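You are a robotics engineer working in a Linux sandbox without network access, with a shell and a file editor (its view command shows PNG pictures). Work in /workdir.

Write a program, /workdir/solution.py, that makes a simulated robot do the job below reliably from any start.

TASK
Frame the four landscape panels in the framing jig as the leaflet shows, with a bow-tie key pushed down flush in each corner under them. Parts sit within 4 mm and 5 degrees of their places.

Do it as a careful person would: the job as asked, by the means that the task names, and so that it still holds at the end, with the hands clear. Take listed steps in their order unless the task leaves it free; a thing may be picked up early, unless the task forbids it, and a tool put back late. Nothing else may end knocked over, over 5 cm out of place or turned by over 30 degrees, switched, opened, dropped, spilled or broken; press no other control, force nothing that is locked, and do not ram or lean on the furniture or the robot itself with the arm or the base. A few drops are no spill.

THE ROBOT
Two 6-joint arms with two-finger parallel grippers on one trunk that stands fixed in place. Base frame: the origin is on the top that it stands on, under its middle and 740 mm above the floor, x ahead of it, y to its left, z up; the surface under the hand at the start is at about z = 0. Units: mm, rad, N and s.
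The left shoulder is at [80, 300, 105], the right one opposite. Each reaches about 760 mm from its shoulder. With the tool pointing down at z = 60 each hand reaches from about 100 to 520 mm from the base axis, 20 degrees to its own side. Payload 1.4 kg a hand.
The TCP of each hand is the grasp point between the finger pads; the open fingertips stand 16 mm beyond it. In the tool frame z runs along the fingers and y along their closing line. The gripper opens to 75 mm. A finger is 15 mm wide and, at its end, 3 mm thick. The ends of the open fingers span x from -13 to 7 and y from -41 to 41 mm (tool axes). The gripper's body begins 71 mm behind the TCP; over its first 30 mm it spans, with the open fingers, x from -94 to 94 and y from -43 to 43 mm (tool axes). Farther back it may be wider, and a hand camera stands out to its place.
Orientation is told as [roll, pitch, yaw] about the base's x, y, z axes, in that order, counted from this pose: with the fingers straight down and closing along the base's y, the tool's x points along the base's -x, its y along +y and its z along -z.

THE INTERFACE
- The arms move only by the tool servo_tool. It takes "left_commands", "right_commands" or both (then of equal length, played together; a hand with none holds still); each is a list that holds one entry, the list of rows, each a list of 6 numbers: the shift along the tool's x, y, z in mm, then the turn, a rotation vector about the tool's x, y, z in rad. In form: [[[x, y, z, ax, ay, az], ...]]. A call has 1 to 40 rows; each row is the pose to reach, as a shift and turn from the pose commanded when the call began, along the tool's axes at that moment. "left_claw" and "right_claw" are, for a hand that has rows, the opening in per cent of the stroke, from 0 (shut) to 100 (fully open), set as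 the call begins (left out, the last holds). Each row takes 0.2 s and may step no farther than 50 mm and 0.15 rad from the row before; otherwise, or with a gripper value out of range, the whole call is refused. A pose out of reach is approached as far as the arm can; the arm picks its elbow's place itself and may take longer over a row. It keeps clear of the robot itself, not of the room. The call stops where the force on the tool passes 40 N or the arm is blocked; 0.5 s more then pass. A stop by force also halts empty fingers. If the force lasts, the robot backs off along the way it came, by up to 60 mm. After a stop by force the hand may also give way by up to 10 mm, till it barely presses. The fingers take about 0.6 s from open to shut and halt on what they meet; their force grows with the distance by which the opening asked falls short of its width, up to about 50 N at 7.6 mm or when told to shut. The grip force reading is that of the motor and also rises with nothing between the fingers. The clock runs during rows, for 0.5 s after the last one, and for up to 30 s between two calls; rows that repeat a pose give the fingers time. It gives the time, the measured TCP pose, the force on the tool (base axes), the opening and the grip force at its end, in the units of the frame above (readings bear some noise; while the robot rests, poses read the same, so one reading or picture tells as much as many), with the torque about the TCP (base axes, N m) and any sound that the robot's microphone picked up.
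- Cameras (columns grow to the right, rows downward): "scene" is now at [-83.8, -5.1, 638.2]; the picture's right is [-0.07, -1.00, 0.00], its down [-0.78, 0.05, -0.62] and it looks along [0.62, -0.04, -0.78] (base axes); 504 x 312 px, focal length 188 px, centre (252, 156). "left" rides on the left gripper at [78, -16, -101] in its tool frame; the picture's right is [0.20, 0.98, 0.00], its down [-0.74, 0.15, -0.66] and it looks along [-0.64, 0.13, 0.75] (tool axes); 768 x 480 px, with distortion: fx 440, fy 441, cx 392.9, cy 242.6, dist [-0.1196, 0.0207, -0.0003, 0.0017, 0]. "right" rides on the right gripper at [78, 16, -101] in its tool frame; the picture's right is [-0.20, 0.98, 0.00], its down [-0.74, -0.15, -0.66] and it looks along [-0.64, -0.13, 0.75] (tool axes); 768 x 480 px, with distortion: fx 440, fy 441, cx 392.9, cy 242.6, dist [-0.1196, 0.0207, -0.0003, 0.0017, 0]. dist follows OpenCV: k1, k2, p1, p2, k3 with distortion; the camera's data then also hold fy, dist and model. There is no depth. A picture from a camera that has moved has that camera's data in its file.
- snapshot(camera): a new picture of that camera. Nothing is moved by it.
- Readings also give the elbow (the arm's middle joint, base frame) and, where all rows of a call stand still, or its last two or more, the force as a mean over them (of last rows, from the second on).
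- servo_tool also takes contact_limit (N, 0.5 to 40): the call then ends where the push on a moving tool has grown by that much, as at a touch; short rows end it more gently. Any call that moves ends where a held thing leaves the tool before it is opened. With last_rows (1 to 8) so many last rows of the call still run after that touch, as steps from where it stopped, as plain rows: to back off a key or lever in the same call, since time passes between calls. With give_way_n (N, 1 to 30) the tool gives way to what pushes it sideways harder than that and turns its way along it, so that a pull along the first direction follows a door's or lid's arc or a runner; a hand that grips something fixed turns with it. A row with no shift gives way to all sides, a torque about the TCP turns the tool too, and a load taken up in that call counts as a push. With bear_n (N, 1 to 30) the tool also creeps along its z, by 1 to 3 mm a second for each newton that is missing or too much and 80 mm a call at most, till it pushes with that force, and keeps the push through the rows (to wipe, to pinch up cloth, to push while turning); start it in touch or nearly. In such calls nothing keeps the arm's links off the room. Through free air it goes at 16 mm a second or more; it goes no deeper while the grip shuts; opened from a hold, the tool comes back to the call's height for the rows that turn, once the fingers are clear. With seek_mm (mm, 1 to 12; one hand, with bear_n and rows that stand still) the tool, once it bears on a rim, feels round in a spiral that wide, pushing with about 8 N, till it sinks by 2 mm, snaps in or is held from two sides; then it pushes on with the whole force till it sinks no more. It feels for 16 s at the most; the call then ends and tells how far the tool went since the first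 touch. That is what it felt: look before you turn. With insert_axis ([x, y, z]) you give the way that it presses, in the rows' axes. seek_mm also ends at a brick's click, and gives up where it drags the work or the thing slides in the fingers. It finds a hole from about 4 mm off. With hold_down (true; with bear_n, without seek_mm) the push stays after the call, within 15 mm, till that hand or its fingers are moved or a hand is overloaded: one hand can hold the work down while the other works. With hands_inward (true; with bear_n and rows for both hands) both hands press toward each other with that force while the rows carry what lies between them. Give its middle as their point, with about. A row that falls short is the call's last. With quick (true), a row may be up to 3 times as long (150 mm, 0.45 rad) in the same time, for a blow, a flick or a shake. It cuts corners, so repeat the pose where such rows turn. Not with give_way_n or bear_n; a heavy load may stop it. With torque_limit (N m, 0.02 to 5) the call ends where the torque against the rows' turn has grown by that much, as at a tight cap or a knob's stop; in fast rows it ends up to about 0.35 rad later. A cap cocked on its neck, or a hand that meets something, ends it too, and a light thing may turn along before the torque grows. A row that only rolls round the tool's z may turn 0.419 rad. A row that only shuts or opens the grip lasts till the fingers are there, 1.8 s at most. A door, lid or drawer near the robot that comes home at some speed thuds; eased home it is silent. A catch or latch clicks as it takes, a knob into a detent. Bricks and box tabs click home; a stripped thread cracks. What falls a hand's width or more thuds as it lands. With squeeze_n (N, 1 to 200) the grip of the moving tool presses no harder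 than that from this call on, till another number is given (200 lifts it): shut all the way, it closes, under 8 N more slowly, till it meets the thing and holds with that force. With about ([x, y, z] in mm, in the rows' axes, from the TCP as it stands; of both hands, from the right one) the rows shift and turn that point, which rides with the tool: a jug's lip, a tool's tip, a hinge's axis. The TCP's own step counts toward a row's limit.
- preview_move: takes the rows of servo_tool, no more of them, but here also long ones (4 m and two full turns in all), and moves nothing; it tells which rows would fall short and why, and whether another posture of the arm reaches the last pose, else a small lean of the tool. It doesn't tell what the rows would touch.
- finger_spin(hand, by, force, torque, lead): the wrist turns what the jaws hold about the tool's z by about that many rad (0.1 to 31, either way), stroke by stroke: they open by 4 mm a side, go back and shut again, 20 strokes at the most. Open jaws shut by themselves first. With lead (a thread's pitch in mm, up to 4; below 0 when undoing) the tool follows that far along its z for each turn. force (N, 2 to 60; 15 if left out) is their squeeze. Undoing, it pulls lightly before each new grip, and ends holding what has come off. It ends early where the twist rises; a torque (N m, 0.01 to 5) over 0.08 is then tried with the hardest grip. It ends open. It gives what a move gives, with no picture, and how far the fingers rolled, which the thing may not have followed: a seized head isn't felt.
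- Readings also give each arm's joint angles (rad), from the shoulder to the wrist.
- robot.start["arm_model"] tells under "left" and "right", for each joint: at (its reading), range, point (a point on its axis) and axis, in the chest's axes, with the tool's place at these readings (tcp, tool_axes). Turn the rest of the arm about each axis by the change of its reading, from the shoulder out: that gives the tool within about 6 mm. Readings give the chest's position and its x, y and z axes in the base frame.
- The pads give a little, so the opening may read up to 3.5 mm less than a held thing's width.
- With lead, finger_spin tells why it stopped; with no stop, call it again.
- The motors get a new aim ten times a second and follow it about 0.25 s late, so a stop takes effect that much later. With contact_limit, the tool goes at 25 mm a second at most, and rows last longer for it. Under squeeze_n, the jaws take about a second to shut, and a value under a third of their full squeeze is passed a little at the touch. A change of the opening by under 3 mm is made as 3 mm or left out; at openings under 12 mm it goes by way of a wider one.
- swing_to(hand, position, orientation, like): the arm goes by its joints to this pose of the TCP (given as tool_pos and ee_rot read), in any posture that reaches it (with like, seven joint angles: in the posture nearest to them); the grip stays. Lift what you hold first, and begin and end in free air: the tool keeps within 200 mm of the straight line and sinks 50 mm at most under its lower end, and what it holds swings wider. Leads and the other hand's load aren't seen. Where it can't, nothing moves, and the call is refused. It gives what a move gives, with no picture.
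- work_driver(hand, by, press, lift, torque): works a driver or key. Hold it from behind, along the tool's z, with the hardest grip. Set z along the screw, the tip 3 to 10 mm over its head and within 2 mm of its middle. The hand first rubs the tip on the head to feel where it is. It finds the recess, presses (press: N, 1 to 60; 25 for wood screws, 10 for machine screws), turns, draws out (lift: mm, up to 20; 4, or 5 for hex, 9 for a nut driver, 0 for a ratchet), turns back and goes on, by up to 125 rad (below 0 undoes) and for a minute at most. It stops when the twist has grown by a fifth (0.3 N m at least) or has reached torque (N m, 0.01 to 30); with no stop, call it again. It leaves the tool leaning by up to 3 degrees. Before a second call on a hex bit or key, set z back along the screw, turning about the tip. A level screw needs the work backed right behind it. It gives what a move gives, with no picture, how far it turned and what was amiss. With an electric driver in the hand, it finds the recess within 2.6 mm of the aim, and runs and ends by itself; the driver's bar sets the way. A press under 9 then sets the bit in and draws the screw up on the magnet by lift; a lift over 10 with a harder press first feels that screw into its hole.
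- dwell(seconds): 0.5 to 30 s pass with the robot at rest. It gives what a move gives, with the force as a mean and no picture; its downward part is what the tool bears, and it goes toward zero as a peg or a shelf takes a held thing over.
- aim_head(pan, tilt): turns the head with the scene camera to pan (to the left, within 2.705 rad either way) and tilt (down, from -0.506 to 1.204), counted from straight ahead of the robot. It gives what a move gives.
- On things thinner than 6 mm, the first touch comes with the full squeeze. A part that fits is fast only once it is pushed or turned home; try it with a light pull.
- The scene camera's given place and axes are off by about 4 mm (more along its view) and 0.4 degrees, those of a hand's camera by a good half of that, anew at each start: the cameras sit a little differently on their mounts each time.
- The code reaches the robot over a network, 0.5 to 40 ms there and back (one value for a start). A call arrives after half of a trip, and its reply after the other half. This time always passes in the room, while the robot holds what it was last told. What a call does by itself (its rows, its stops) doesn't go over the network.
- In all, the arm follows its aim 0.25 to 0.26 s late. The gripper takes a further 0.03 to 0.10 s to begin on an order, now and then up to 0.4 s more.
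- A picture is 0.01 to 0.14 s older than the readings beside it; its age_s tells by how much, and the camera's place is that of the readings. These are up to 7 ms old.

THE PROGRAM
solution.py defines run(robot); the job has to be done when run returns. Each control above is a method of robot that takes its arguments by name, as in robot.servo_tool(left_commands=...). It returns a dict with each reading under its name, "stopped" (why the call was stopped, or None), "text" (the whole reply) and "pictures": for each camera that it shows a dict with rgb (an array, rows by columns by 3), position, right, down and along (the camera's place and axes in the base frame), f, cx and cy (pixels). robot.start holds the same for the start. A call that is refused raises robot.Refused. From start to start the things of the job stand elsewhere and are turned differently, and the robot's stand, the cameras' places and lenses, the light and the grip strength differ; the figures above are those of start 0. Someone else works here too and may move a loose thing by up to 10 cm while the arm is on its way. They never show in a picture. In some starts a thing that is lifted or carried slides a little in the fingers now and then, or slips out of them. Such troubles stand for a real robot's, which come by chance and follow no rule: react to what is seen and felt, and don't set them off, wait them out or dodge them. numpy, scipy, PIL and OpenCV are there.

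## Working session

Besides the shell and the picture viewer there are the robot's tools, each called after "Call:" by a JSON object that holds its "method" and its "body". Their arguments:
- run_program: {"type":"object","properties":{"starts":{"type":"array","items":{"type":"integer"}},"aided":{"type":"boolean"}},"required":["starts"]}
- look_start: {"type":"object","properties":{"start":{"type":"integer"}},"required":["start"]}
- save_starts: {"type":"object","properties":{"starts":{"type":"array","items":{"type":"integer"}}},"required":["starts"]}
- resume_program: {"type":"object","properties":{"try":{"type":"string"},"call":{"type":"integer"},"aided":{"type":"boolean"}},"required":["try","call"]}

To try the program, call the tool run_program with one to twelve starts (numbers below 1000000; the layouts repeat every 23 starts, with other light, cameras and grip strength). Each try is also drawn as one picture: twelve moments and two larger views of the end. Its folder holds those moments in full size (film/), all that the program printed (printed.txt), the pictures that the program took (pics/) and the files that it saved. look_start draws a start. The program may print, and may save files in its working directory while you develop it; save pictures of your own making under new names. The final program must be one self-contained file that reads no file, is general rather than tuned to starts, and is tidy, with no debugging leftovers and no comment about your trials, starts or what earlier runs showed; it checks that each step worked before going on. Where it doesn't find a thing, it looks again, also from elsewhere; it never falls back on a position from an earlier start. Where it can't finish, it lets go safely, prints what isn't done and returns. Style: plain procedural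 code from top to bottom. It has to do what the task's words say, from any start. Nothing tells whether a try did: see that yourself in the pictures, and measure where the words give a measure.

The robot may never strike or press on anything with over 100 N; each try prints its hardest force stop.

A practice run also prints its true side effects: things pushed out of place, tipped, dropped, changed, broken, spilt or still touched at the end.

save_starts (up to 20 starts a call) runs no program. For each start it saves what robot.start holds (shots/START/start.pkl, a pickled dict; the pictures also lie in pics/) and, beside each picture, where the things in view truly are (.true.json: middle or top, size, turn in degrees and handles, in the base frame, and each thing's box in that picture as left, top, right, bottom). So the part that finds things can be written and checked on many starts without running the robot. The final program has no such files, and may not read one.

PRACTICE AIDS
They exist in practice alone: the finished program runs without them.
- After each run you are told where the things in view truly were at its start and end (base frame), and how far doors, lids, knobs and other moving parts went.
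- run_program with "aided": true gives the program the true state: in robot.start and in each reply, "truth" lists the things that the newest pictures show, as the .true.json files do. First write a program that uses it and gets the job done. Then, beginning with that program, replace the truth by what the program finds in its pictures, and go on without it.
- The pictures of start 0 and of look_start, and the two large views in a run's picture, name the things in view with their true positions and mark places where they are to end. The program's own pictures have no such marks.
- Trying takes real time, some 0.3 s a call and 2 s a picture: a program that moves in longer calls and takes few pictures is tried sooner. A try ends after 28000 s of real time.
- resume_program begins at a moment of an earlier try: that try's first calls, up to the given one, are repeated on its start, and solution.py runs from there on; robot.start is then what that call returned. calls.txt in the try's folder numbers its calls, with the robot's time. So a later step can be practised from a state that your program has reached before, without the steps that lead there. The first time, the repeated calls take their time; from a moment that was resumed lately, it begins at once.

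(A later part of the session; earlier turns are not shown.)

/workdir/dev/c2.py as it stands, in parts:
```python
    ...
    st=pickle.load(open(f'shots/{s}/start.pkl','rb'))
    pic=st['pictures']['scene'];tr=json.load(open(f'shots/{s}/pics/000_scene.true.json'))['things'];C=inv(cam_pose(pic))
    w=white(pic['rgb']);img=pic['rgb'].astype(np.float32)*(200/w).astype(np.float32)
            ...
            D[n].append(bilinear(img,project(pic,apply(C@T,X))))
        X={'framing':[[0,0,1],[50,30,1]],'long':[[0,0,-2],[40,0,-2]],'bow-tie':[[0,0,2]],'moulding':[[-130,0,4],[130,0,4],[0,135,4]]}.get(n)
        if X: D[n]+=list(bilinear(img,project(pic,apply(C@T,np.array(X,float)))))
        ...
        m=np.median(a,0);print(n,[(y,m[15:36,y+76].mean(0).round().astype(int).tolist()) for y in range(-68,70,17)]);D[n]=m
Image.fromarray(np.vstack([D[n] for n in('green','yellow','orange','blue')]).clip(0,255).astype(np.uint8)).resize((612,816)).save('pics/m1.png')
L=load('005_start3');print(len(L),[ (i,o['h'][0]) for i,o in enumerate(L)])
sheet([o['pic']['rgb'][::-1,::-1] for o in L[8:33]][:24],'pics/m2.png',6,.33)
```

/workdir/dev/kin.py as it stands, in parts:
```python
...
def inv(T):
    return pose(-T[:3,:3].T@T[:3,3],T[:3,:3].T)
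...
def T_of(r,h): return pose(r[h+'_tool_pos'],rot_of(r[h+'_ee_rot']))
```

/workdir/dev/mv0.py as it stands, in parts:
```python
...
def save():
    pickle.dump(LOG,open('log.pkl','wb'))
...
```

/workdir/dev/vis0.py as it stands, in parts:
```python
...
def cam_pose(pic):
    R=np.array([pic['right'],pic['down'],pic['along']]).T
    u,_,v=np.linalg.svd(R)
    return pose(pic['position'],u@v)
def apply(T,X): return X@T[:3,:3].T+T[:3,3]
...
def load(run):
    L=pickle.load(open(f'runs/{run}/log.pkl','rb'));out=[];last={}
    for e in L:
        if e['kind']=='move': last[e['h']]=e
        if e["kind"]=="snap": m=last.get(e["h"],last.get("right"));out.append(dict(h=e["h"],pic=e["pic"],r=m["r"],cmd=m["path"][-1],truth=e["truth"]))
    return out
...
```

View /workdir/pics/m2.png

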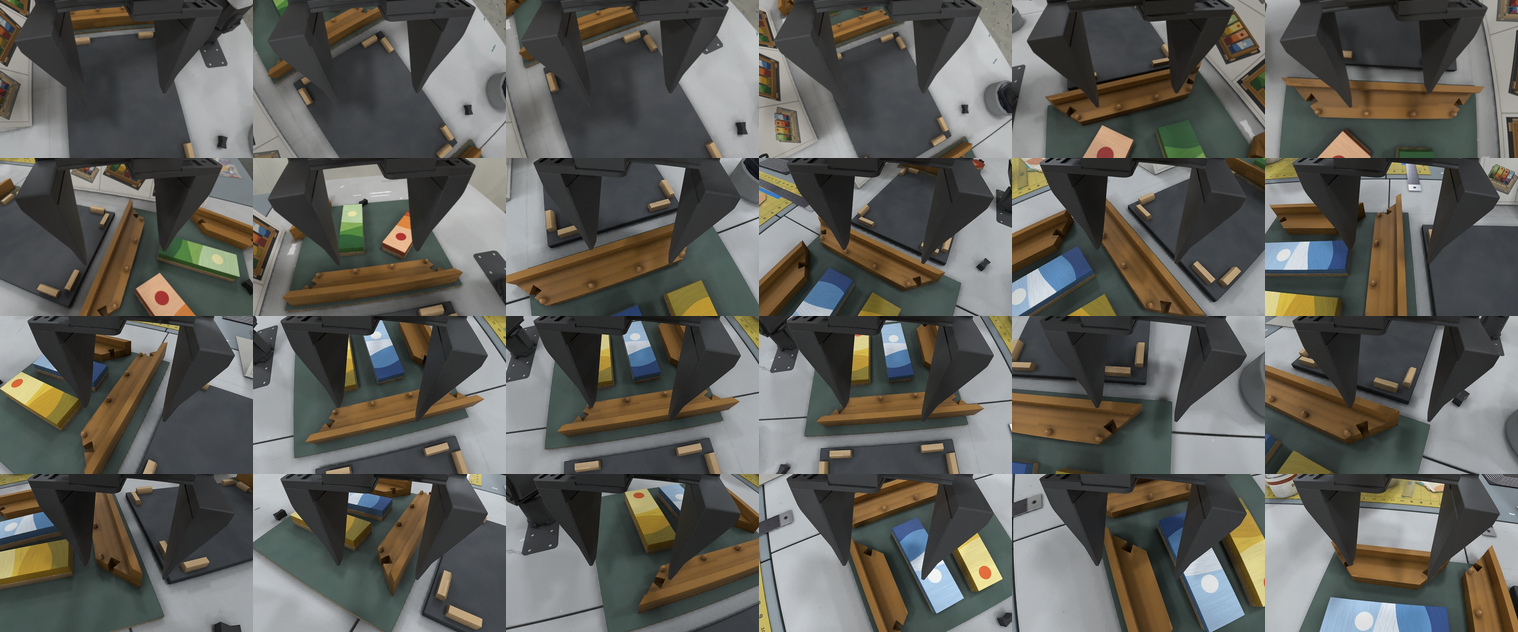

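```bash
mkdir -p /workdir/src; cd /workdir; cat > src/s1_geom.py <<'E'
"""Frame four landscape panels: rails into the jig, bow-tie keys into the corners, panels onto the pegs.

Parts are found by fitting their known shapes to the pictures. The same fits calibrate the arms and
steer every pick and placement. Units are mm and rad; a pose is a 4 x 4 matrix in the base frame.
"""
import itertools

import numpy as np
from PIL import Image, ImageDraw
from scipy import ndimage
from scipy.spatial import ConvexHull
from scipy.spatial.transform import Rotation

# ---------------------------------------------------------------- poses

UP = np.array([0.0, 0.0, 1.0])
DOWNWARD = np.diag([-1.0, 1.0, -1.0])


def turn(vector):
    angle = np.linalg.norm(vector)
    x, y, z = np.asarray(vector) / (angle + 1e-30)
    cross = np.array([[0, -z, y], [z, 0, -x], [-y, x, 0]])
    return np.eye(3) + np.sin(angle) * cross + (1 - np.cos(angle)) * cross @ cross


def turn_of(matrix):
    return Rotation.from_matrix(matrix[:3, :3]).as_rotvec()


def pose(position=(0, 0, 0), rotation=np.eye(3)):
    result = np.eye(4)
    result[:3, :3], result[:3, 3] = rotation, position
    return result


def level(x, y, z, yaw=0.0):
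    return pose([x, y, z], turn(UP * yaw))


def inverse(frame):
    return pose(-frame[:3, :3].T @ frame[:3, 3], frame[:3, :3].T)


def apply(frame, points):
    return np.asarray(points) @ frame[:3, :3].T + frame[:3, 3]


def yaw_of(frame):
    return np.arctan2(frame[1, 0] - frame[0, 1], frame[0, 0] + frame[1, 1])


def tilt_of(frame):
    return np.arccos(np.clip(frame[2, 2], -1, 1))


def wrap(angle):
    return (angle + np.pi) % (2 * np.pi) - np.pi


def moved(frame, shift=(0, 0, 0), twist=(0, 0, 0), about=None):
    """The frame turned about a point (its own origin if none is given) and shifted, in base axes."""
    about = frame[:3, 3] if about is None else about
    rotation = turn(twist)
    return pose(about + shift - rotation @ about, rotation) @ frame


def change(start, end):
    """The shift and twist that take one frame to another."""
    return np.r_[end[:3, 3] - start[:3, 3], turn_of(end[:3, :3] @ start[:3, :3].T)]


def distance(a, b):
    return np.linalg.norm(a[:3, 3] - b[:3, 3])


# ---------------------------------------------------------------- arm kinematics

SIDE = {'left': 1, 'right': -1}
JOINT_LOW = np.array([-2.583, -1.536, 0.035, -1.536, 0.035, -2.059])
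JOINT_HIGH = np.array([3.019, 2.059, 3.054, 1.536, 3.107, 2.059])


def arm_base(hand):
    return np.array([60.0, 300 * SIDE[hand], 0])


def chain(hand, joints):
    """The tool pose, and a point and the direction of every joint axis."""
    side = SIDE[hand]
    points = arm_base(hand) + [[0, 0, 0], [20, 0, 105], [20, 0, 369], [-40, 0, 614], [-40, 0, 688], [-40, 0, 688]]
    axes = np.array([[0, 0, -side], [0, 1, 0], [0, 1, 0], [0, 1, 0], [-side, 0, 0], [0, 1, 0.0]])
    frame = np.eye(4)
    for i, angle in enumerate(joints):
        rotation = turn(axes[i] * angle)
        step = pose(points[i] - rotation @ points[i], rotation)
        points[i], axes[i] = apply(frame, points[i]), frame[:3, :3] @ axes[i]
        frame = frame @ step
    return frame @ pose([64, 133.7 * side, 688], [[1, 0, 0], [0, 0, -side], [0, side, 0]]), points, axes


def forward(hand, joints):
    return chain(hand, joints)[0]


def wrist_of(tool):
    return apply(tool, [-44, 0, -166.3])


def joints_for(hand, tool):
    """Joint angles for a tool pose, or None if it is beyond reach."""
    side, x_axis, z_axis = SIDE[hand], tool[:3, 0], tool[:3, 2]
    wrist = wrist_of(tool) - arm_base(hand)
    azimuth = np.arctan2(wrist[1], wrist[0])
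    outward = np.array([np.cos(azimuth), np.sin(azimuth), 0])
    swing = np.arccos(np.clip(-side * (z_axis[1] * outward[0] - z_axis[0] * outward[1]), -1, 1))
    slope = np.arctan2(z_axis @ outward, z_axis[2]) % (2 * np.pi)
    out, high = np.hypot(*wrist[:2]) - 20 - 74 * np.sin(slope), wrist[2] - 105 - 74 * np.cos(slope)
    upper, lower = 264, np.hypot(60, 245)
    cosine = (out ** 2 + high ** 2 - upper ** 2 - lower ** 2) / (2 * upper * lower)
    if abs(cosine) > 1:
        return None
    bend = np.arccos(cosine)
    shoulder = np.arctan2(out, high) - np.arctan2(lower * np.sin(bend), upper + lower * cosine)
    elbow = bend + np.arctan2(60, 245)
    hinge = np.cos(slope) * outward - np.sin(slope) * UP
    roll = -side * np.arctan2(-hinge @ tool[:3, 1], hinge @ x_axis)
    return np.array([-side * azimuth, shoulder, elbow, slope - shoulder - elbow, swing, roll])


def reserve(hand, tool):
    """How far the pose is from a joint limit or a stretched elbow; negative when out of reach."""
    joints = joints_for(hand, tool)
    if joints is None:
        return -1.0
    return min((joints - JOINT_LOW).min(), (JOINT_HIGH - joints).min(), (joints[2] - 0.45) / 2)


def tool_pose(position, yaw, pitch=0.0):
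    return pose(position, turn(UP * yaw) @ turn([0, pitch, 0]) @ DOWNWARD)


# ---------------------------------------------------------------- shapes

PLATE_TOP, BOARD_TOP, LEDGE_TOP, RAIL_TOP, PANEL_TOP, KEY_TOP = 13.6, 9.0, 18.0, 36.0, 24.0, 15.0
RAIL_HALF = {'long': 143.0, 'short': 98.0}
WALL, NOTCH_AT = 9.8, 43.6
FINGER_TIP = 15.0
PANEL_ORDER = ('green', 'yellow', 'orange', 'blue')
PANEL_PITCH = 62.0
BANDS = {
    'green': [(-64, (50, 105, 52)), (-26, (95, 155, 68)), (12, (180, 212, 150)), (64, (180, 210, 152))],
    'yellow': [(-68, (150, 130, 40)), (-30, (210, 168, 40)), (24, (235, 224, 145)), (52, (215, 115, 55))],
    'orange': [(-58, (135, 50, 35)), (-10, (212, 122, 50)), (40, (165, 48, 45)), (66, (228, 180, 135))],
    'blue': [(-70, (58, 86, 148)), (-40, (103, 153, 208)), (0, (226, 232, 240)), (60, (168, 196, 224))],
}
RAIL_COLOUR, BLOCK_COLOUR = (138, 93, 45), (195, 160, 118)
PLATE_COLOUR, BOARD_COLOUR, KEY_COLOUR = (68, 70, 74), (72, 96, 84), (22, 22, 22)


def ring_of(points):
    return list(zip(points, np.roll(points, -1, axis=0)))


def lifted(outline, z):
    return np.c_[np.array(outline, float), np.full(len(outline), z)]


def prism(outline, low, high):
    return np.r_[lifted(outline, low), lifted(outline, high)]


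def prism_edges(corners):
    low, high = np.split(corners, 2)
    return ring_of(low) + ring_of(high) + list(zip(low, high))


def box(x, y, low, high):
    return prism([(x, y), (-x, y), (-x, -y), (x, -y)], low, high)


def planes_of(solids):
    """Face equations of convex solids, padded to one array."""
    faces = [np.unique(ConvexHull(solid).equations.round(5), axis=0) for solid in solids]
    most = max(map(len, faces))
    return np.array([face[np.arange(most) % len(face)] for face in faces])


def placed_planes(shape, frame):
    return shape['planes'] @ inverse(frame)


def gap_to(planes, points):
    """Roughly the distance of each point from the nearest solid; negative inside."""
    return (planes[..., :3] @ points.T + planes[..., 3:]).max(1).min(0)


def hidden(planes, eye, points, slack=0.25):
    """Which points are hidden from the eye by one of the solids."""
    at_eye = (planes[..., :3] @ eye + planes[..., 3] + slack)[..., None]
    at_point = planes[..., :3] @ points.T + planes[..., 3:] + slack
    share = at_eye / np.where(at_eye == at_point, 1e-9, at_eye - at_point)
    enter = np.where(at_eye > 0, np.where(at_point > 0, 2, share), 0).max(1)
    leave = np.where((at_eye <= 0) & (at_point > 0), share, 1).min(1)
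    return (enter < leave).any(0)


def scatter(corners, count, margin=0.0):
    low, high = corners.min(0) - margin, corners.max(0) + margin
    return low + (high - low) * (np.arange(1, count + 1)[:, None] * [0.8191725, 0.6710436, 0.5497005] % 1)


def make_shape(solids, edges, paint, margin):
    """Solids and edges, points of known colour, and points just outside that should not have it."""
    planes, corners = planes_of(solids), np.vstack(solids)
    inside = np.vstack([points for points, _ in paint])
    tint = np.concatenate([np.full(len(points), i) for i, (points, _) in enumerate(paint)])
    around = scatter(corners, 20000, margin)
    gap = gap_to(planes, around)
    around = around[(gap > margin / 5) & (gap < margin) & (around[:, 2] > 0) & (around[:, 2] < corners[:, 2].max())][:300]
    nearest = np.linalg.norm(around[:, None] - inside, axis=2).argmin(1)
    return dict(solids=solids, planes=planes, corners=corners, edges=np.array(edges, float), inside=inside, around=around,
                colours=[colour for _, colour in paint], inside_tint=tint, around_tint=tint[nearest])


def filling(solids, count):
    points = scatter(np.vstack(solids), 20000)
    return points[gap_to(planes_of(solids), points) < -0.3][:count]


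def rim(x, y, z, count):
    points = scatter(box(x - 2, y - 2, z, z), 10 * count)
    return points[(abs(points[:, 0]) > x - 14) | (abs(points[:, 1]) > y - 14)][:count]


def jig_shape():
    profile = [(0, PLATE_TOP), (11.5, PLATE_TOP), (11.5, 26), (2.4, 26), (0, 20)]
    blocks = []
    for sx, sy in itertools.product((1, -1), repeat=2):
        blocks.append(np.array([(sx * x, sy * (99.3 + out), z) for x in (103.4, 139.5) for out, z in profile]))
        blocks.append(np.array([(sx * (144.3 + out), sy * y, z) for y in (58.4, 94.5) for out, z in profile]))
    plate = box(162, 117, 0, PLATE_TOP)
    edges = ring_of(plate[4:]) + [edge for block in blocks for edge in prism_edges(block)]
    dark = rim(162, 117, PLATE_TOP, 300)
    dark = dark[gap_to(planes_of(blocks), dark) > 5][:120]
    wood = np.vstack([filling([block], 14) for block in blocks])
    return make_shape([plate] + blocks, edges, [(dark, PLATE_COLOUR), (wood, BLOCK_COLOUR)], 10)


def board_shape():
    slab = box(145, 155, 0, BOARD_TOP)
    return make_shape([slab], ring_of(slab[4:]), [(rim(145, 155, BOARD_TOP, 200), BOARD_COLOUR)], 12)


def rail_shape(half):
    """A mitred rail along x: the wall at y = -24, the ledge inward of it, half a bow-tie notch at each end."""
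    def notch(end):
        steps = [(-4.5, 0), (-7.47, 12.25), (7.47, 12.25), (4.5, 0)]
        return [(end * (half - (NOTCH_AT + along + deep) / 2 ** 0.5), -24 + (NOTCH_AT + along - deep) / 2 ** 0.5)
                for along, deep in steps]
    inner, right, left = WALL - 24, notch(1), notch(-1)
    wall = [(half, -24), (half - WALL, inner), (WALL - half, inner), (-half, -24)]
    foot = [(half, -24), (half - 48, 24), (48 - half, 24), (-half, -24)]
    ledge = [wall[1]] + right + foot[1:3] + left[::-1] + [wall[2]]
    edges = ring_of(lifted(wall, RAIL_TOP)) + ring_of(lifted(ledge, LEDGE_TOP)) + ring_of(lifted(foot, 0))
    for outline, low, high in [(wall[::3], 0, RAIL_TOP), (wall[1:3], LEDGE_TOP, RAIL_TOP),
                               (foot[1:3], 0, LEDGE_TOP), (right + left, 3, LEDGE_TOP)]:
        edges += list(zip(lifted(outline, low), lifted(outline, high)))
    parts = [[(right[1][0], inner), right[1], right[2], (right[2][0], 24), (left[2][0], 24), left[2], left[1], (left[1][0], inner)]]
    for cut, near, far in ((right, wall[1], foot[1]), (left, wall[2], foot[2])):
        parts += [[near, cut[0], cut[1], (cut[1][0], inner)], [cut[2], cut[3], far, (cut[2][0], 24)]]
    solids = [prism(wall, 0, RAIL_TOP), prism(foot, 0, 3)] + [prism(part, 0, LEDGE_TOP) for part in parts]
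    return make_shape(solids, edges, [(filling(solids, 200), RAIL_COLOUR)], 8)


def key_shape():
    outline = [(12, 7), (0, 4.1), (-12, 7), (-12, -7), (0, -4.1), (12, -7)]
    solids = [prism(outline[1:5], 0, KEY_TOP), prism(outline[4:] + outline[:2], 0, KEY_TOP)]
    return make_shape(solids, prism_edges(prism(outline, 0, KEY_TOP)), [(filling(solids, 150), KEY_COLOUR)], 5)


def panel_shape(bands):
    """A panel along y, with its sun toward +y."""
    slab = box(25, 76, 0, PANEL_TOP)
    paint = []
    for y, colour in bands:
        paint.append((scatter(box(22, 7, PANEL_TOP, PANEL_TOP), 40) + [0, y, 0], colour))
        if y > 0 and colour[0] > 1.5 * colour[1]:
            paint[-1] = (scatter(box(7, 7, PANEL_TOP, PANEL_TOP), 20) + [0, y, 0], colour)
    return make_shape([slab], prism_edges(slab), paint, 8)


def finger_solids(width):
    """Both fingers in the tool frame at this opening, each in three tapering pieces."""
    sections = [(14, 6.1, -5.8, -0.15, 2.85), (-12.7, 6.2, -29.4, 0.7, 7.6), (-55, 6.4, -65.5, 3.4, 25.2), (-80, 6.4, -94, 3.4, 26)]
    solids = []
    for side in (1, -1):
        cuts = np.array([[(front, inner, z), (front, outer, z), (back, inner + 3, z), (back, inner, z)]
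                         for z, front, back, inner, outer in sections])
        cuts[..., 1] = side * (cuts[..., 1] + width / 2)
        solids += [cuts[i:i + 2].reshape(-1, 3) for i in range(3)]
    return solids


SHAPES = dict(jig=jig_shape(), board=board_shape(), key=key_shape(),
              **{kind: rail_shape(half) for kind, half in RAIL_HALF.items()},
              **{kind: panel_shape(bands) for kind, bands in BANDS.items()})

E
cat > src/s2_vis.py <<'E'

# ---------------------------------------------------------------- pictures

def project(view, points):
    """Pixels and depths of base-frame points."""
    local = (points - view['pose'][:3, 3].astype(points.dtype)) @ view['pose'][:3, :3].astype(points.dtype)
    depth = np.maximum(local[..., 2], 1)
    x, y = local[..., 0] / depth, local[..., 1] / depth
    k1, k2, p1, p2, _ = view['dist']
    r2 = np.minimum(x * x + y * y, 3)
    gain = 1 + r2 * (k1 + r2 * k2)
    x, y = x * gain + 2 * p1 * x * y + p2 * (r2 + 2 * x * x), y * gain + 2 * p2 * x * y + p1 * (r2 + 2 * y * y)
    return np.stack([view['fx'] * x + view['cx'], view['fy'] * y + view['cy']], -1), depth


def cell_of(view, pixels):
    """Flat pixel indices; whatever lies outside lands on the border, which is never open."""
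    rows, columns = view['open'].shape
    pixels = (pixels + 0.5).astype(np.int32)
    return np.clip(pixels[..., 1], 0, rows - 1) * columns + np.clip(pixels[..., 0], 0, columns - 1)


def in_sight(view, points):
    return view['open'].ravel()[cell_of(view, project(view, points)[0])]


def sample(image, pixels):
    rows, columns = image.shape[:2]
    x, y = np.clip(pixels[..., 0], 0, columns - 1.01), np.clip(pixels[..., 1], 0, rows - 1.01)
    index = y.astype(int) * columns + x.astype(int)
    a, b = (x % 1)[..., None].astype(np.float32), (y % 1)[..., None].astype(np.float32)
    flat = image.reshape(rows * columns, -1)
    top = flat[index] * (1 - a) + flat[index + 1] * a
    return top + (flat[index + columns] * (1 - a) + flat[index + columns + 1] * a - top) * b


def white_of(rgb):
    """The colour of the table, which is the brightest grey thing that fills much of a picture."""
    pixels = rgb[::4, ::4].reshape(-1, 3).astype(float)
    grey = pixels[np.ptp(np.log(pixels + 8), axis=1) < 0.3]
    return np.median(grey[grey.sum(1) >= np.percentile(grey.sum(1), 65)], axis=0)


def tone_of(rgb):
    logs = np.log(np.asarray(rgb, np.float32) + 10)
    return logs[..., 0] - logs[..., 1], logs[..., 2] - logs[..., 1], logs[..., 1]


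def make_view(picture, camera_pose, white):
    image = ndimage.gaussian_filter(picture['rgb'].astype(np.float32), (0.6, 0.6, 0))
    opened = np.zeros(image.shape[:2], bool)
    opened[3:-3, 3:-3] = True
    return dict(image=image, tone=tone_of(image * (200 / white)), open=opened, maps={}, pose=camera_pose,
                fx=float(picture['f']), fy=float(picture.get('fy', picture['f'])), cx=float(picture['cx']),
                cy=float(picture['cy']), dist=[float(k) for k in picture.get('dist', [0] * 5)])


def given_pose(picture):
    left, _, right = np.linalg.svd(np.array([picture['right'], picture['down'], picture['along']]).T)
    return pose(picture['position'], left @ right)


def cover(view, solids, margin):
    """Closes the parts of the picture that show these convex solids."""
    mask = Image.new('L', view['open'].shape[::-1])
    for solid in solids:
        pixels, depth = project(view, solid)
        if depth.min() > 15:
            outline = [tuple(p) for p in pixels[ConvexHull(pixels, qhull_options='QJ').vertices].tolist()]
            ImageDraw.Draw(mask).polygon(outline, fill=1)
    view['open'] = view['open'] & (ndimage.maximum_filter(np.array(mask), 2 * margin + 1) == 0)


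def likeness(view, colour):
    """For every pixel, from 0 to 1, how much it looks like this colour in some light."""
    if colour not in view['maps']:
        red, blue, light = (seen - wanted for seen, wanted in zip(view['tone'], tone_of(colour)))
        hue = np.array(tone_of(colour)[:2])
        strength = np.linalg.norm(hue)
        a, b = hue / strength if strength > 0 else (1, 0)
        if colour == KEY_COLOUR:
            light = np.maximum(light, 0) * 0.8
        misfit = (((red * a + blue * b) / (0.11 + 0.3 * strength)) ** 2
                  + ((blue * a - red * b) / (0.11 + 0.04 * strength)) ** 2 + (light / 0.6) ** 2)
        view['maps'][colour] = np.exp(-misfit / 2).ravel().astype(np.float32)
    return view['maps'][colour]


def colour_match(view, shape, frame, shifts, screens=None):
    """For each shift, how well the colours fit the shape there, and how much of it is in sight."""
    eye, count = view['pose'][:3, 3], len(shape['inside'])
    points = apply(frame, np.r_[shape['inside'], shape['around']])
    keep = np.r_[np.ones(count, bool), ~hidden(placed_planes(shape, frame), eye, 2 * points[count:] - eye, -1)]
    if screens is not None:
        keep &= ~hidden(screens, eye, points)
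    cells = cell_of(view, project(view, (points[keep] + shifts[:, None]).astype(np.float32))[0])
    tints = np.r_[shape['inside_tint'], shape['around_tint']][keep]
    alike = np.zeros(cells.shape, np.float32)
    for i, colour in enumerate(shape['colours']):
        alike[:, tints == i] = likeness(view, colour)[cells[:, tints == i]]
    seen, inner = view['open'].ravel()[cells], keep[:count].sum()
    means = [(alike[:, part] * seen[:, part]).sum(1) / (seen[:, part].sum(1) + 6) for part in (slice(inner), slice(inner, None))]
    return means[0] - 0.8 * means[1], seen[:, :inner].sum(1) / count


def grid(span, step):
    ticks = np.arange(-round(span / step), round(span / step) + 1) * step
    return np.array([(x, y, 0) for x in ticks for y in ticks], float)


def scan(view, shape, frame, span, swing, screens=None):
    """The pose within this span and swing about the vertical at which the colours fit best, and that fit."""
    size = np.ptp(shape['corners'], axis=0).max()
    for step, pull in ((span / 6, 0.04), (span / 18, 0.01)):
        shifts, found = grid(span, step), []
        turns = int(np.ceil(swing / min(0.3, 3.5 * step / size)))
        for yaw in np.linspace(-swing, swing, 2 * turns + 1):
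            turned = moved(frame, twist=UP * yaw)
            match, share = colour_match(view, shape, turned, shifts, screens)
            merit = match * np.sqrt(np.minimum(share + 0.3, 1)) - pull * ((shifts ** 2).sum(1) / span ** 2 + (yaw / (swing + 0.1)) ** 2)
            best = merit.argmax()
            found.append((merit[best], match[best], moved(turned, shifts[best])))
        _, match, frame = max(found, key=lambda entry: entry[0])
        span, swing = step, swing / max(turns, 1)
    return frame, match


def edge_points(view, edges, screens, spacing=4.0):
    """Points on the visible stretches of these base-frame edges, a few pixels apart, with their directions."""
    ends, depth = project(view, edges)
    lengths = np.linalg.norm(edges[:, 1] - edges[:, 0], axis=1)
    extent = np.where(depth.min(1) > 30, np.linalg.norm(ends[:, 1] - ends[:, 0], axis=1), 600)
    counts = np.minimum((extent - 3) / spacing, 6 + extent / (2.5 * spacing)).clip(0, 70).astype(int)
    index = np.repeat(np.arange(len(edges)), counts)
    share = (np.arange(len(index)) - np.repeat(np.cumsum(counts) - counts, counts) + 1) / (counts[index] + 1)
    span = edges[index, 1] - edges[index, 0]
    points, directions = edges[index, 0] + span * share[:, None], span / lengths[index, None]
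    keep = in_sight(view, points) & (project(view, points)[1] > 30)
    keep[keep] = ~hidden(screens, view['pose'][:3, 3], points[keep])
    return points[keep], directions[keep]


def edge_offsets(view, points, directions, reach):
    """How far across each model edge the picture's edge lies, how clear it is, and the pixels per mm of motion."""
    pixels = project(view, points)[0]
    slopes = np.stack([(project(view, points + 0.1 * axis)[0] - pixels) / 0.1 for axis in np.eye(3)], -1)
    along = np.einsum('nij,nj->ni', slopes, directions)
    along /= np.linalg.norm(along, axis=1, keepdims=True) + 1e-9
    across = along[:, ::-1] * [-1, 1]
    steps = np.arange(-reach - 1.4, reach + 1.41, 0.7)
    line = pixels[:, None] + steps[:, None] * across[:, None]
    profile = sum(sample(view['image'], line + side * along[:, None]) for side in (-1.5, 0, 1.5)) / 3
    slope = np.linalg.norm(profile[:, 2:] - profile[:, :-2], axis=2)
    clear = slope[:, 1:-1] * 8 / np.sqrt(profile[:, 2:-2].mean(2) + 10)
    peaks = (slope[:, 1:-1] >= slope[:, :-2]) & (slope[:, 1:-1] > slope[:, 2:]) & view['open'].ravel()[cell_of(view, line[:, 2:-2])]
    merit = peaks * (np.minimum(clear, 14) + 0.05 * clear) * np.exp(-(steps[2:-2] / reach) ** 2)
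    row, best = np.arange(len(points)), merit.argmax(1)
    before, peak, after = (slope[row, best + i] for i in range(3))
    offsets = steps[best + 2] + 0.35 * np.clip((before - after) / np.minimum(before - 2 * peak + after, -1e-6), -1, 1)
    return offsets, peaks[row, best] * np.clip((clear[row, best] - 2) / 7, 0, 1), np.einsum('ni,nij->nj', across, slopes)


def fit_edges(view, things, camera_give, screens=None, reaches=(7, 5, 4, 3, 2, 2)):
    """Moves the things and the camera, each as far as its give allows, until model and picture edges agree."""
    gives = np.maximum(np.concatenate([camera_give] + [thing['give'] for thing in things]), 1e-5)
    priors = [view['pose']] + [thing.get('expected', thing['pose']) for thing in things]
    for count, reach in enumerate(reaches):
        if count % 3 == 0:
            blocks = stack_planes([placed_planes(thing['shape'], thing['pose']) for thing in things] + [screens])
            local = []
            for thing in things:
                points, directions = edge_points(view, apply(thing['pose'], thing['shape']['edges']), blocks)
                local.append((apply(inverse(thing['pose']), points), directions @ thing['pose'][:3, :3]))
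            owner = np.concatenate([np.full(len(points), i) for i, (points, _) in enumerate(local)])
        frames = [view['pose']] + [thing['pose'] for thing in things]
        points = np.vstack([apply(frame, own[0]) for frame, own in zip(frames[1:], local)])
        directions = np.vstack([own[1] @ frame[:3, :3].T for frame, own in zip(frames[1:], local)])
        offsets, clear, slopes = edge_offsets(view, points, directions, reach)
        design = np.zeros((len(points), len(frames), 6))
        for i, frame in enumerate(frames):
            mine = owner == i - 1 if i else slice(None)
            design[mine, i] = np.c_[slopes[mine], np.cross(points[mine] - frame[:3, 3], slopes[mine])] * (1 if i else -1)
        design = design.reshape(len(points), len(gives))
        pull = np.concatenate([change(frame, prior) for frame, prior in zip(frames, priors)]) / gives ** 2
        misses = offsets
        for _ in range(4):
            weights = clear / (1 + (misses / (0.25 * reach)) ** 2) ** 1.5
            information = (design.T * weights) @ design + np.diag(gives ** -2.0)
            step = np.linalg.solve(information, (design.T * weights) @ offsets + pull)
            misses = offsets - design @ step
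        frames = [moved(frame, own[:3], own[3:]) for frame, own in zip(frames, step.reshape(-1, 6))]
        view['pose'] = frames[0]
        for thing, frame in zip(things, frames[1:]):
            thing['pose'] = frame
    view['spread'] = np.linalg.inv(information)
    for i, thing in enumerate(things):
        agree = (clear * (abs(misses) < 1))[owner == i]
        thing['support'], thing['agreement'] = agree.sum(), agree.sum() / (len(agree) + 5)


def stack_planes(groups):
    groups = [group for group in groups if group is not None]
    most = max(group.shape[1] for group in groups)
    return np.concatenate([group[:, np.arange(most) % group.shape[1]] for group in groups])

E
cat > dev/d1.py <<'E'
import time,pickle,json,sys
exec(open('/workdir/src/s1_geom.py').read());exec(open('/workdir/src/s2_vis.py').read())
np.set_printoptions(precision=2,suppress=True,linewidth=200)
KIND={'framing':'jig','long':'long','short':'short','bow-tie':'key','moulding':'board','picture':'board','green':'green','yellow':'yellow','orange':'orange','blue':'blue'}
def true_things(tr):
    out=[]
    for t in tr:
        k=KIND.get(t['name'].split()[0])
        if k and ('board' in t['name'] or k!='board'):
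            T=level(*t['centre'],np.radians(t['yaw']))@pose([0,0,-t['size'][2]/2]);out.append(dict(kind=k,shape=SHAPES[k],pose=T,tilt=t.get('tilt',0)))
    return out
def overlay(view,things,scale=1,cols=None,screens=None):
    im=np.array(Image.fromarray(view['image'].clip(0,255).astype(np.uint8)).resize((view['image'].shape[1]*scale,view['image'].shape[0]*scale),Image.BICUBIC))
    if things:
        bl=stack_planes([placed_planes(t['shape'],t['pose']) for t in things]+[screens])
        for i,t in enumerate(things):
            p,_=edge_points(view,apply(t['pose'],t['shape']['edges']),bl,1.0 if scale>1 else 1.5);u=((project(view,p)[0]+.5)*scale).astype(int)
            im[u[:,1].clip(0,im.shape[0]-1),u[:,0].clip(0,im.shape[1]-1)]=cols[i] if cols else (255,0,255)
    return im
def sheet(ims,out,cols=3,scale=1.):
    h,w=ims[0].shape[:2];w=int(w*scale);h=int(h*scale)
    W=Image.new('RGB',(w*cols,h*((len(ims)+cols-1)//cols)))
    for i,im in enumerate(ims): W.paste(Image.fromarray(np.ascontiguousarray(im)).resize((w,h),Image.LANCZOS),((i%cols)*w,(i//cols)*h))
    W.save(out)
E
cat > dev/t6.py <<'E'
exec(open('/workdir/dev/d1.py').read())
from vis0 import load,T_of
L=load('005_start3');st=pickle.load(open('runs/005_start3/log.pkl','rb'))[0]['r']
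ims=[]
for i in [0,3,9,12,14,15,19,20,26,29,31,34]:
    o=L[i];h=o['h'];t0=time.time()
    v=make_view(o['pic'],given_pose(o['pic']),white_of(st['pictures'][h]['rgb']))
    tool=T_of(o['r'],h);cover(v,[apply(tool,s) for s in finger_solids(75)],12);v['open'][400:]=False
    th=true_things(o['truth']);use=[]
    for t in th:
        others=stack_planes([placed_planes(u['shape'],u['pose']) for u in th if u is not t and u['kind'] not in('board','jig')])
        if colour_match(v,t['shape'],t['pose'],np.zeros((1,3)),others)[1][0]<.15: continue
        t['expected']=t['pose'];t['pose'],t['m']=scan(v,t['shape'],t['pose'],18,.14,others)
        t['give']=np.array([3,3,.2,.002,.002,.04]);use.append(t)
    t1=time.time();P0=v['pose'];fit_edges(v,use,[6,6,6,.05,.05,.05])
    print(i,h,round(t1-t0,2),round(time.time()-t1,2),change(P0,v['pose'])*[1,1,1,57,57,57],[(t['kind'],round(float(t['m']),2),round(float(t['agreement']),2)) for t in use])
    ims.append(overlay(v,use)[::-1,::-1])
sheet(ims,'pics/m1.png',3,.7)
E
PYTHONPATH=dev python3 dev/t6.py
```

```text
0 right 0.18 0.02 [-3.045 -4.476  6.699 -0.363 -0.731 -1.457] [('jig', 0.64, 0.77), ('long', 0.76, 0.79)]
3 right 0.27 0.05 [ 1.243  0.364 -2.041  0.67  -0.402 -0.88 ] [('jig', 0.58, 0.43), ('long', 0.76, 0.67), ('key', 0.59, 0.5), ('board', 0.52, 0.62), ('jig', 0.29, 0.16)]
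9 right 0.23 0.03 [ 0.472 -2.18   3.705 -0.613  0.237 -1.235] [('jig', 0.62, 0.83), ('key', 0.56, 0.61), ('jig', 0.23, 0.24)]
12 right 0.35 0.04 [-1.677 -1.068  3.725  0.137 -0.192 -1.052] [('jig', 0.68, 0.28), ('long', 0.68, 0.87), ('green', 0.56, 0.49), ('orange', 0.71, 0.85), ('board', 0.4, 0.68), ('jig', 0.36, 0.26)]
14 right 0.36 0.07 [-1.661 10.151  3.33  -1.658 -0.356 -2.057] [('jig', 0.49, 0.7), ('long', 0.64, 0.74), ('short', 0.84, 0.84), ('key', 0.56, 0.49), ('green', 0.74, 0.91), ('orange', 0.78, 0.92), ('jig', 0.41, 0.44)]
15 right 0.33 0.06 [-2.853 -2.287  4.449 -0.219 -0.569  0.113] [('long', 0.84, 0.94), ('key', 0.59, 0.36), ('green', 0.73, 0.85), ('orange', 0.77, 0.84), ('board', 0.37, 0.53), ('jig', 0.36, 0.18)]
19 left 0.33 0.04 [ 0.582 10.467  3.137  0.479  1.154 -4.762] [('long', 0.71, 0.81), ('short', 0.72, 0.91), ('yellow', 0.73, 0.28), ('blue', 0.88, 0.93), ('board', 0.38, 0.78)]
20 left 0.33 0.04 [-1.841  9.594  0.931  0.937  1.219 -4.459] [('long', 0.72, 0.95), ('short', 0.58, 0.91), ('key', 0.07, 0.06), ('yellow', 0.78, 0.92), ('blue', 0.69, 0.89), ('board', 0.46, 0.93)]
26 left 0.36 0.03 [ 5.502 10.716  2.777  1.106  1.226 -4.434] [('jig', 0.57, 0.35), ('long', 0.57, 0.87), ('short', 0.74, 0.88), ('yellow', 0.71, 0.92), ('blue', 0.86, 0.85), ('board', 0.41, 0.88)]
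29 left 0.28 0.03 [14.581 -3.439  1.257  1.121  3.675 -3.665] [('long', 0.66, 0.79), ('short', 0.83, 0.97), ('yellow', 0.74, 0.6), ('blue', 0.78, 0.62), ('board', 0.52, 0.91)]
31 left 0.21 0.03 [-1.885  9.273  4.027 -0.333  1.231 -4.67 ] [('long', 0.71, 0.97), ('short', 0.79, 0.89), ('blue', 0.8, 0.93)]
34 left 0.28 0.02 [ 1.265 -1.561  7.33   1.141  0.907 -3.759] [('short', 0.58, 0.34), ('key', 0.47, 0.85), ('yellow', 0.84, 0.36), ('blue', 0.79, 0.63), ('board', 0.65, 0.35)]
```

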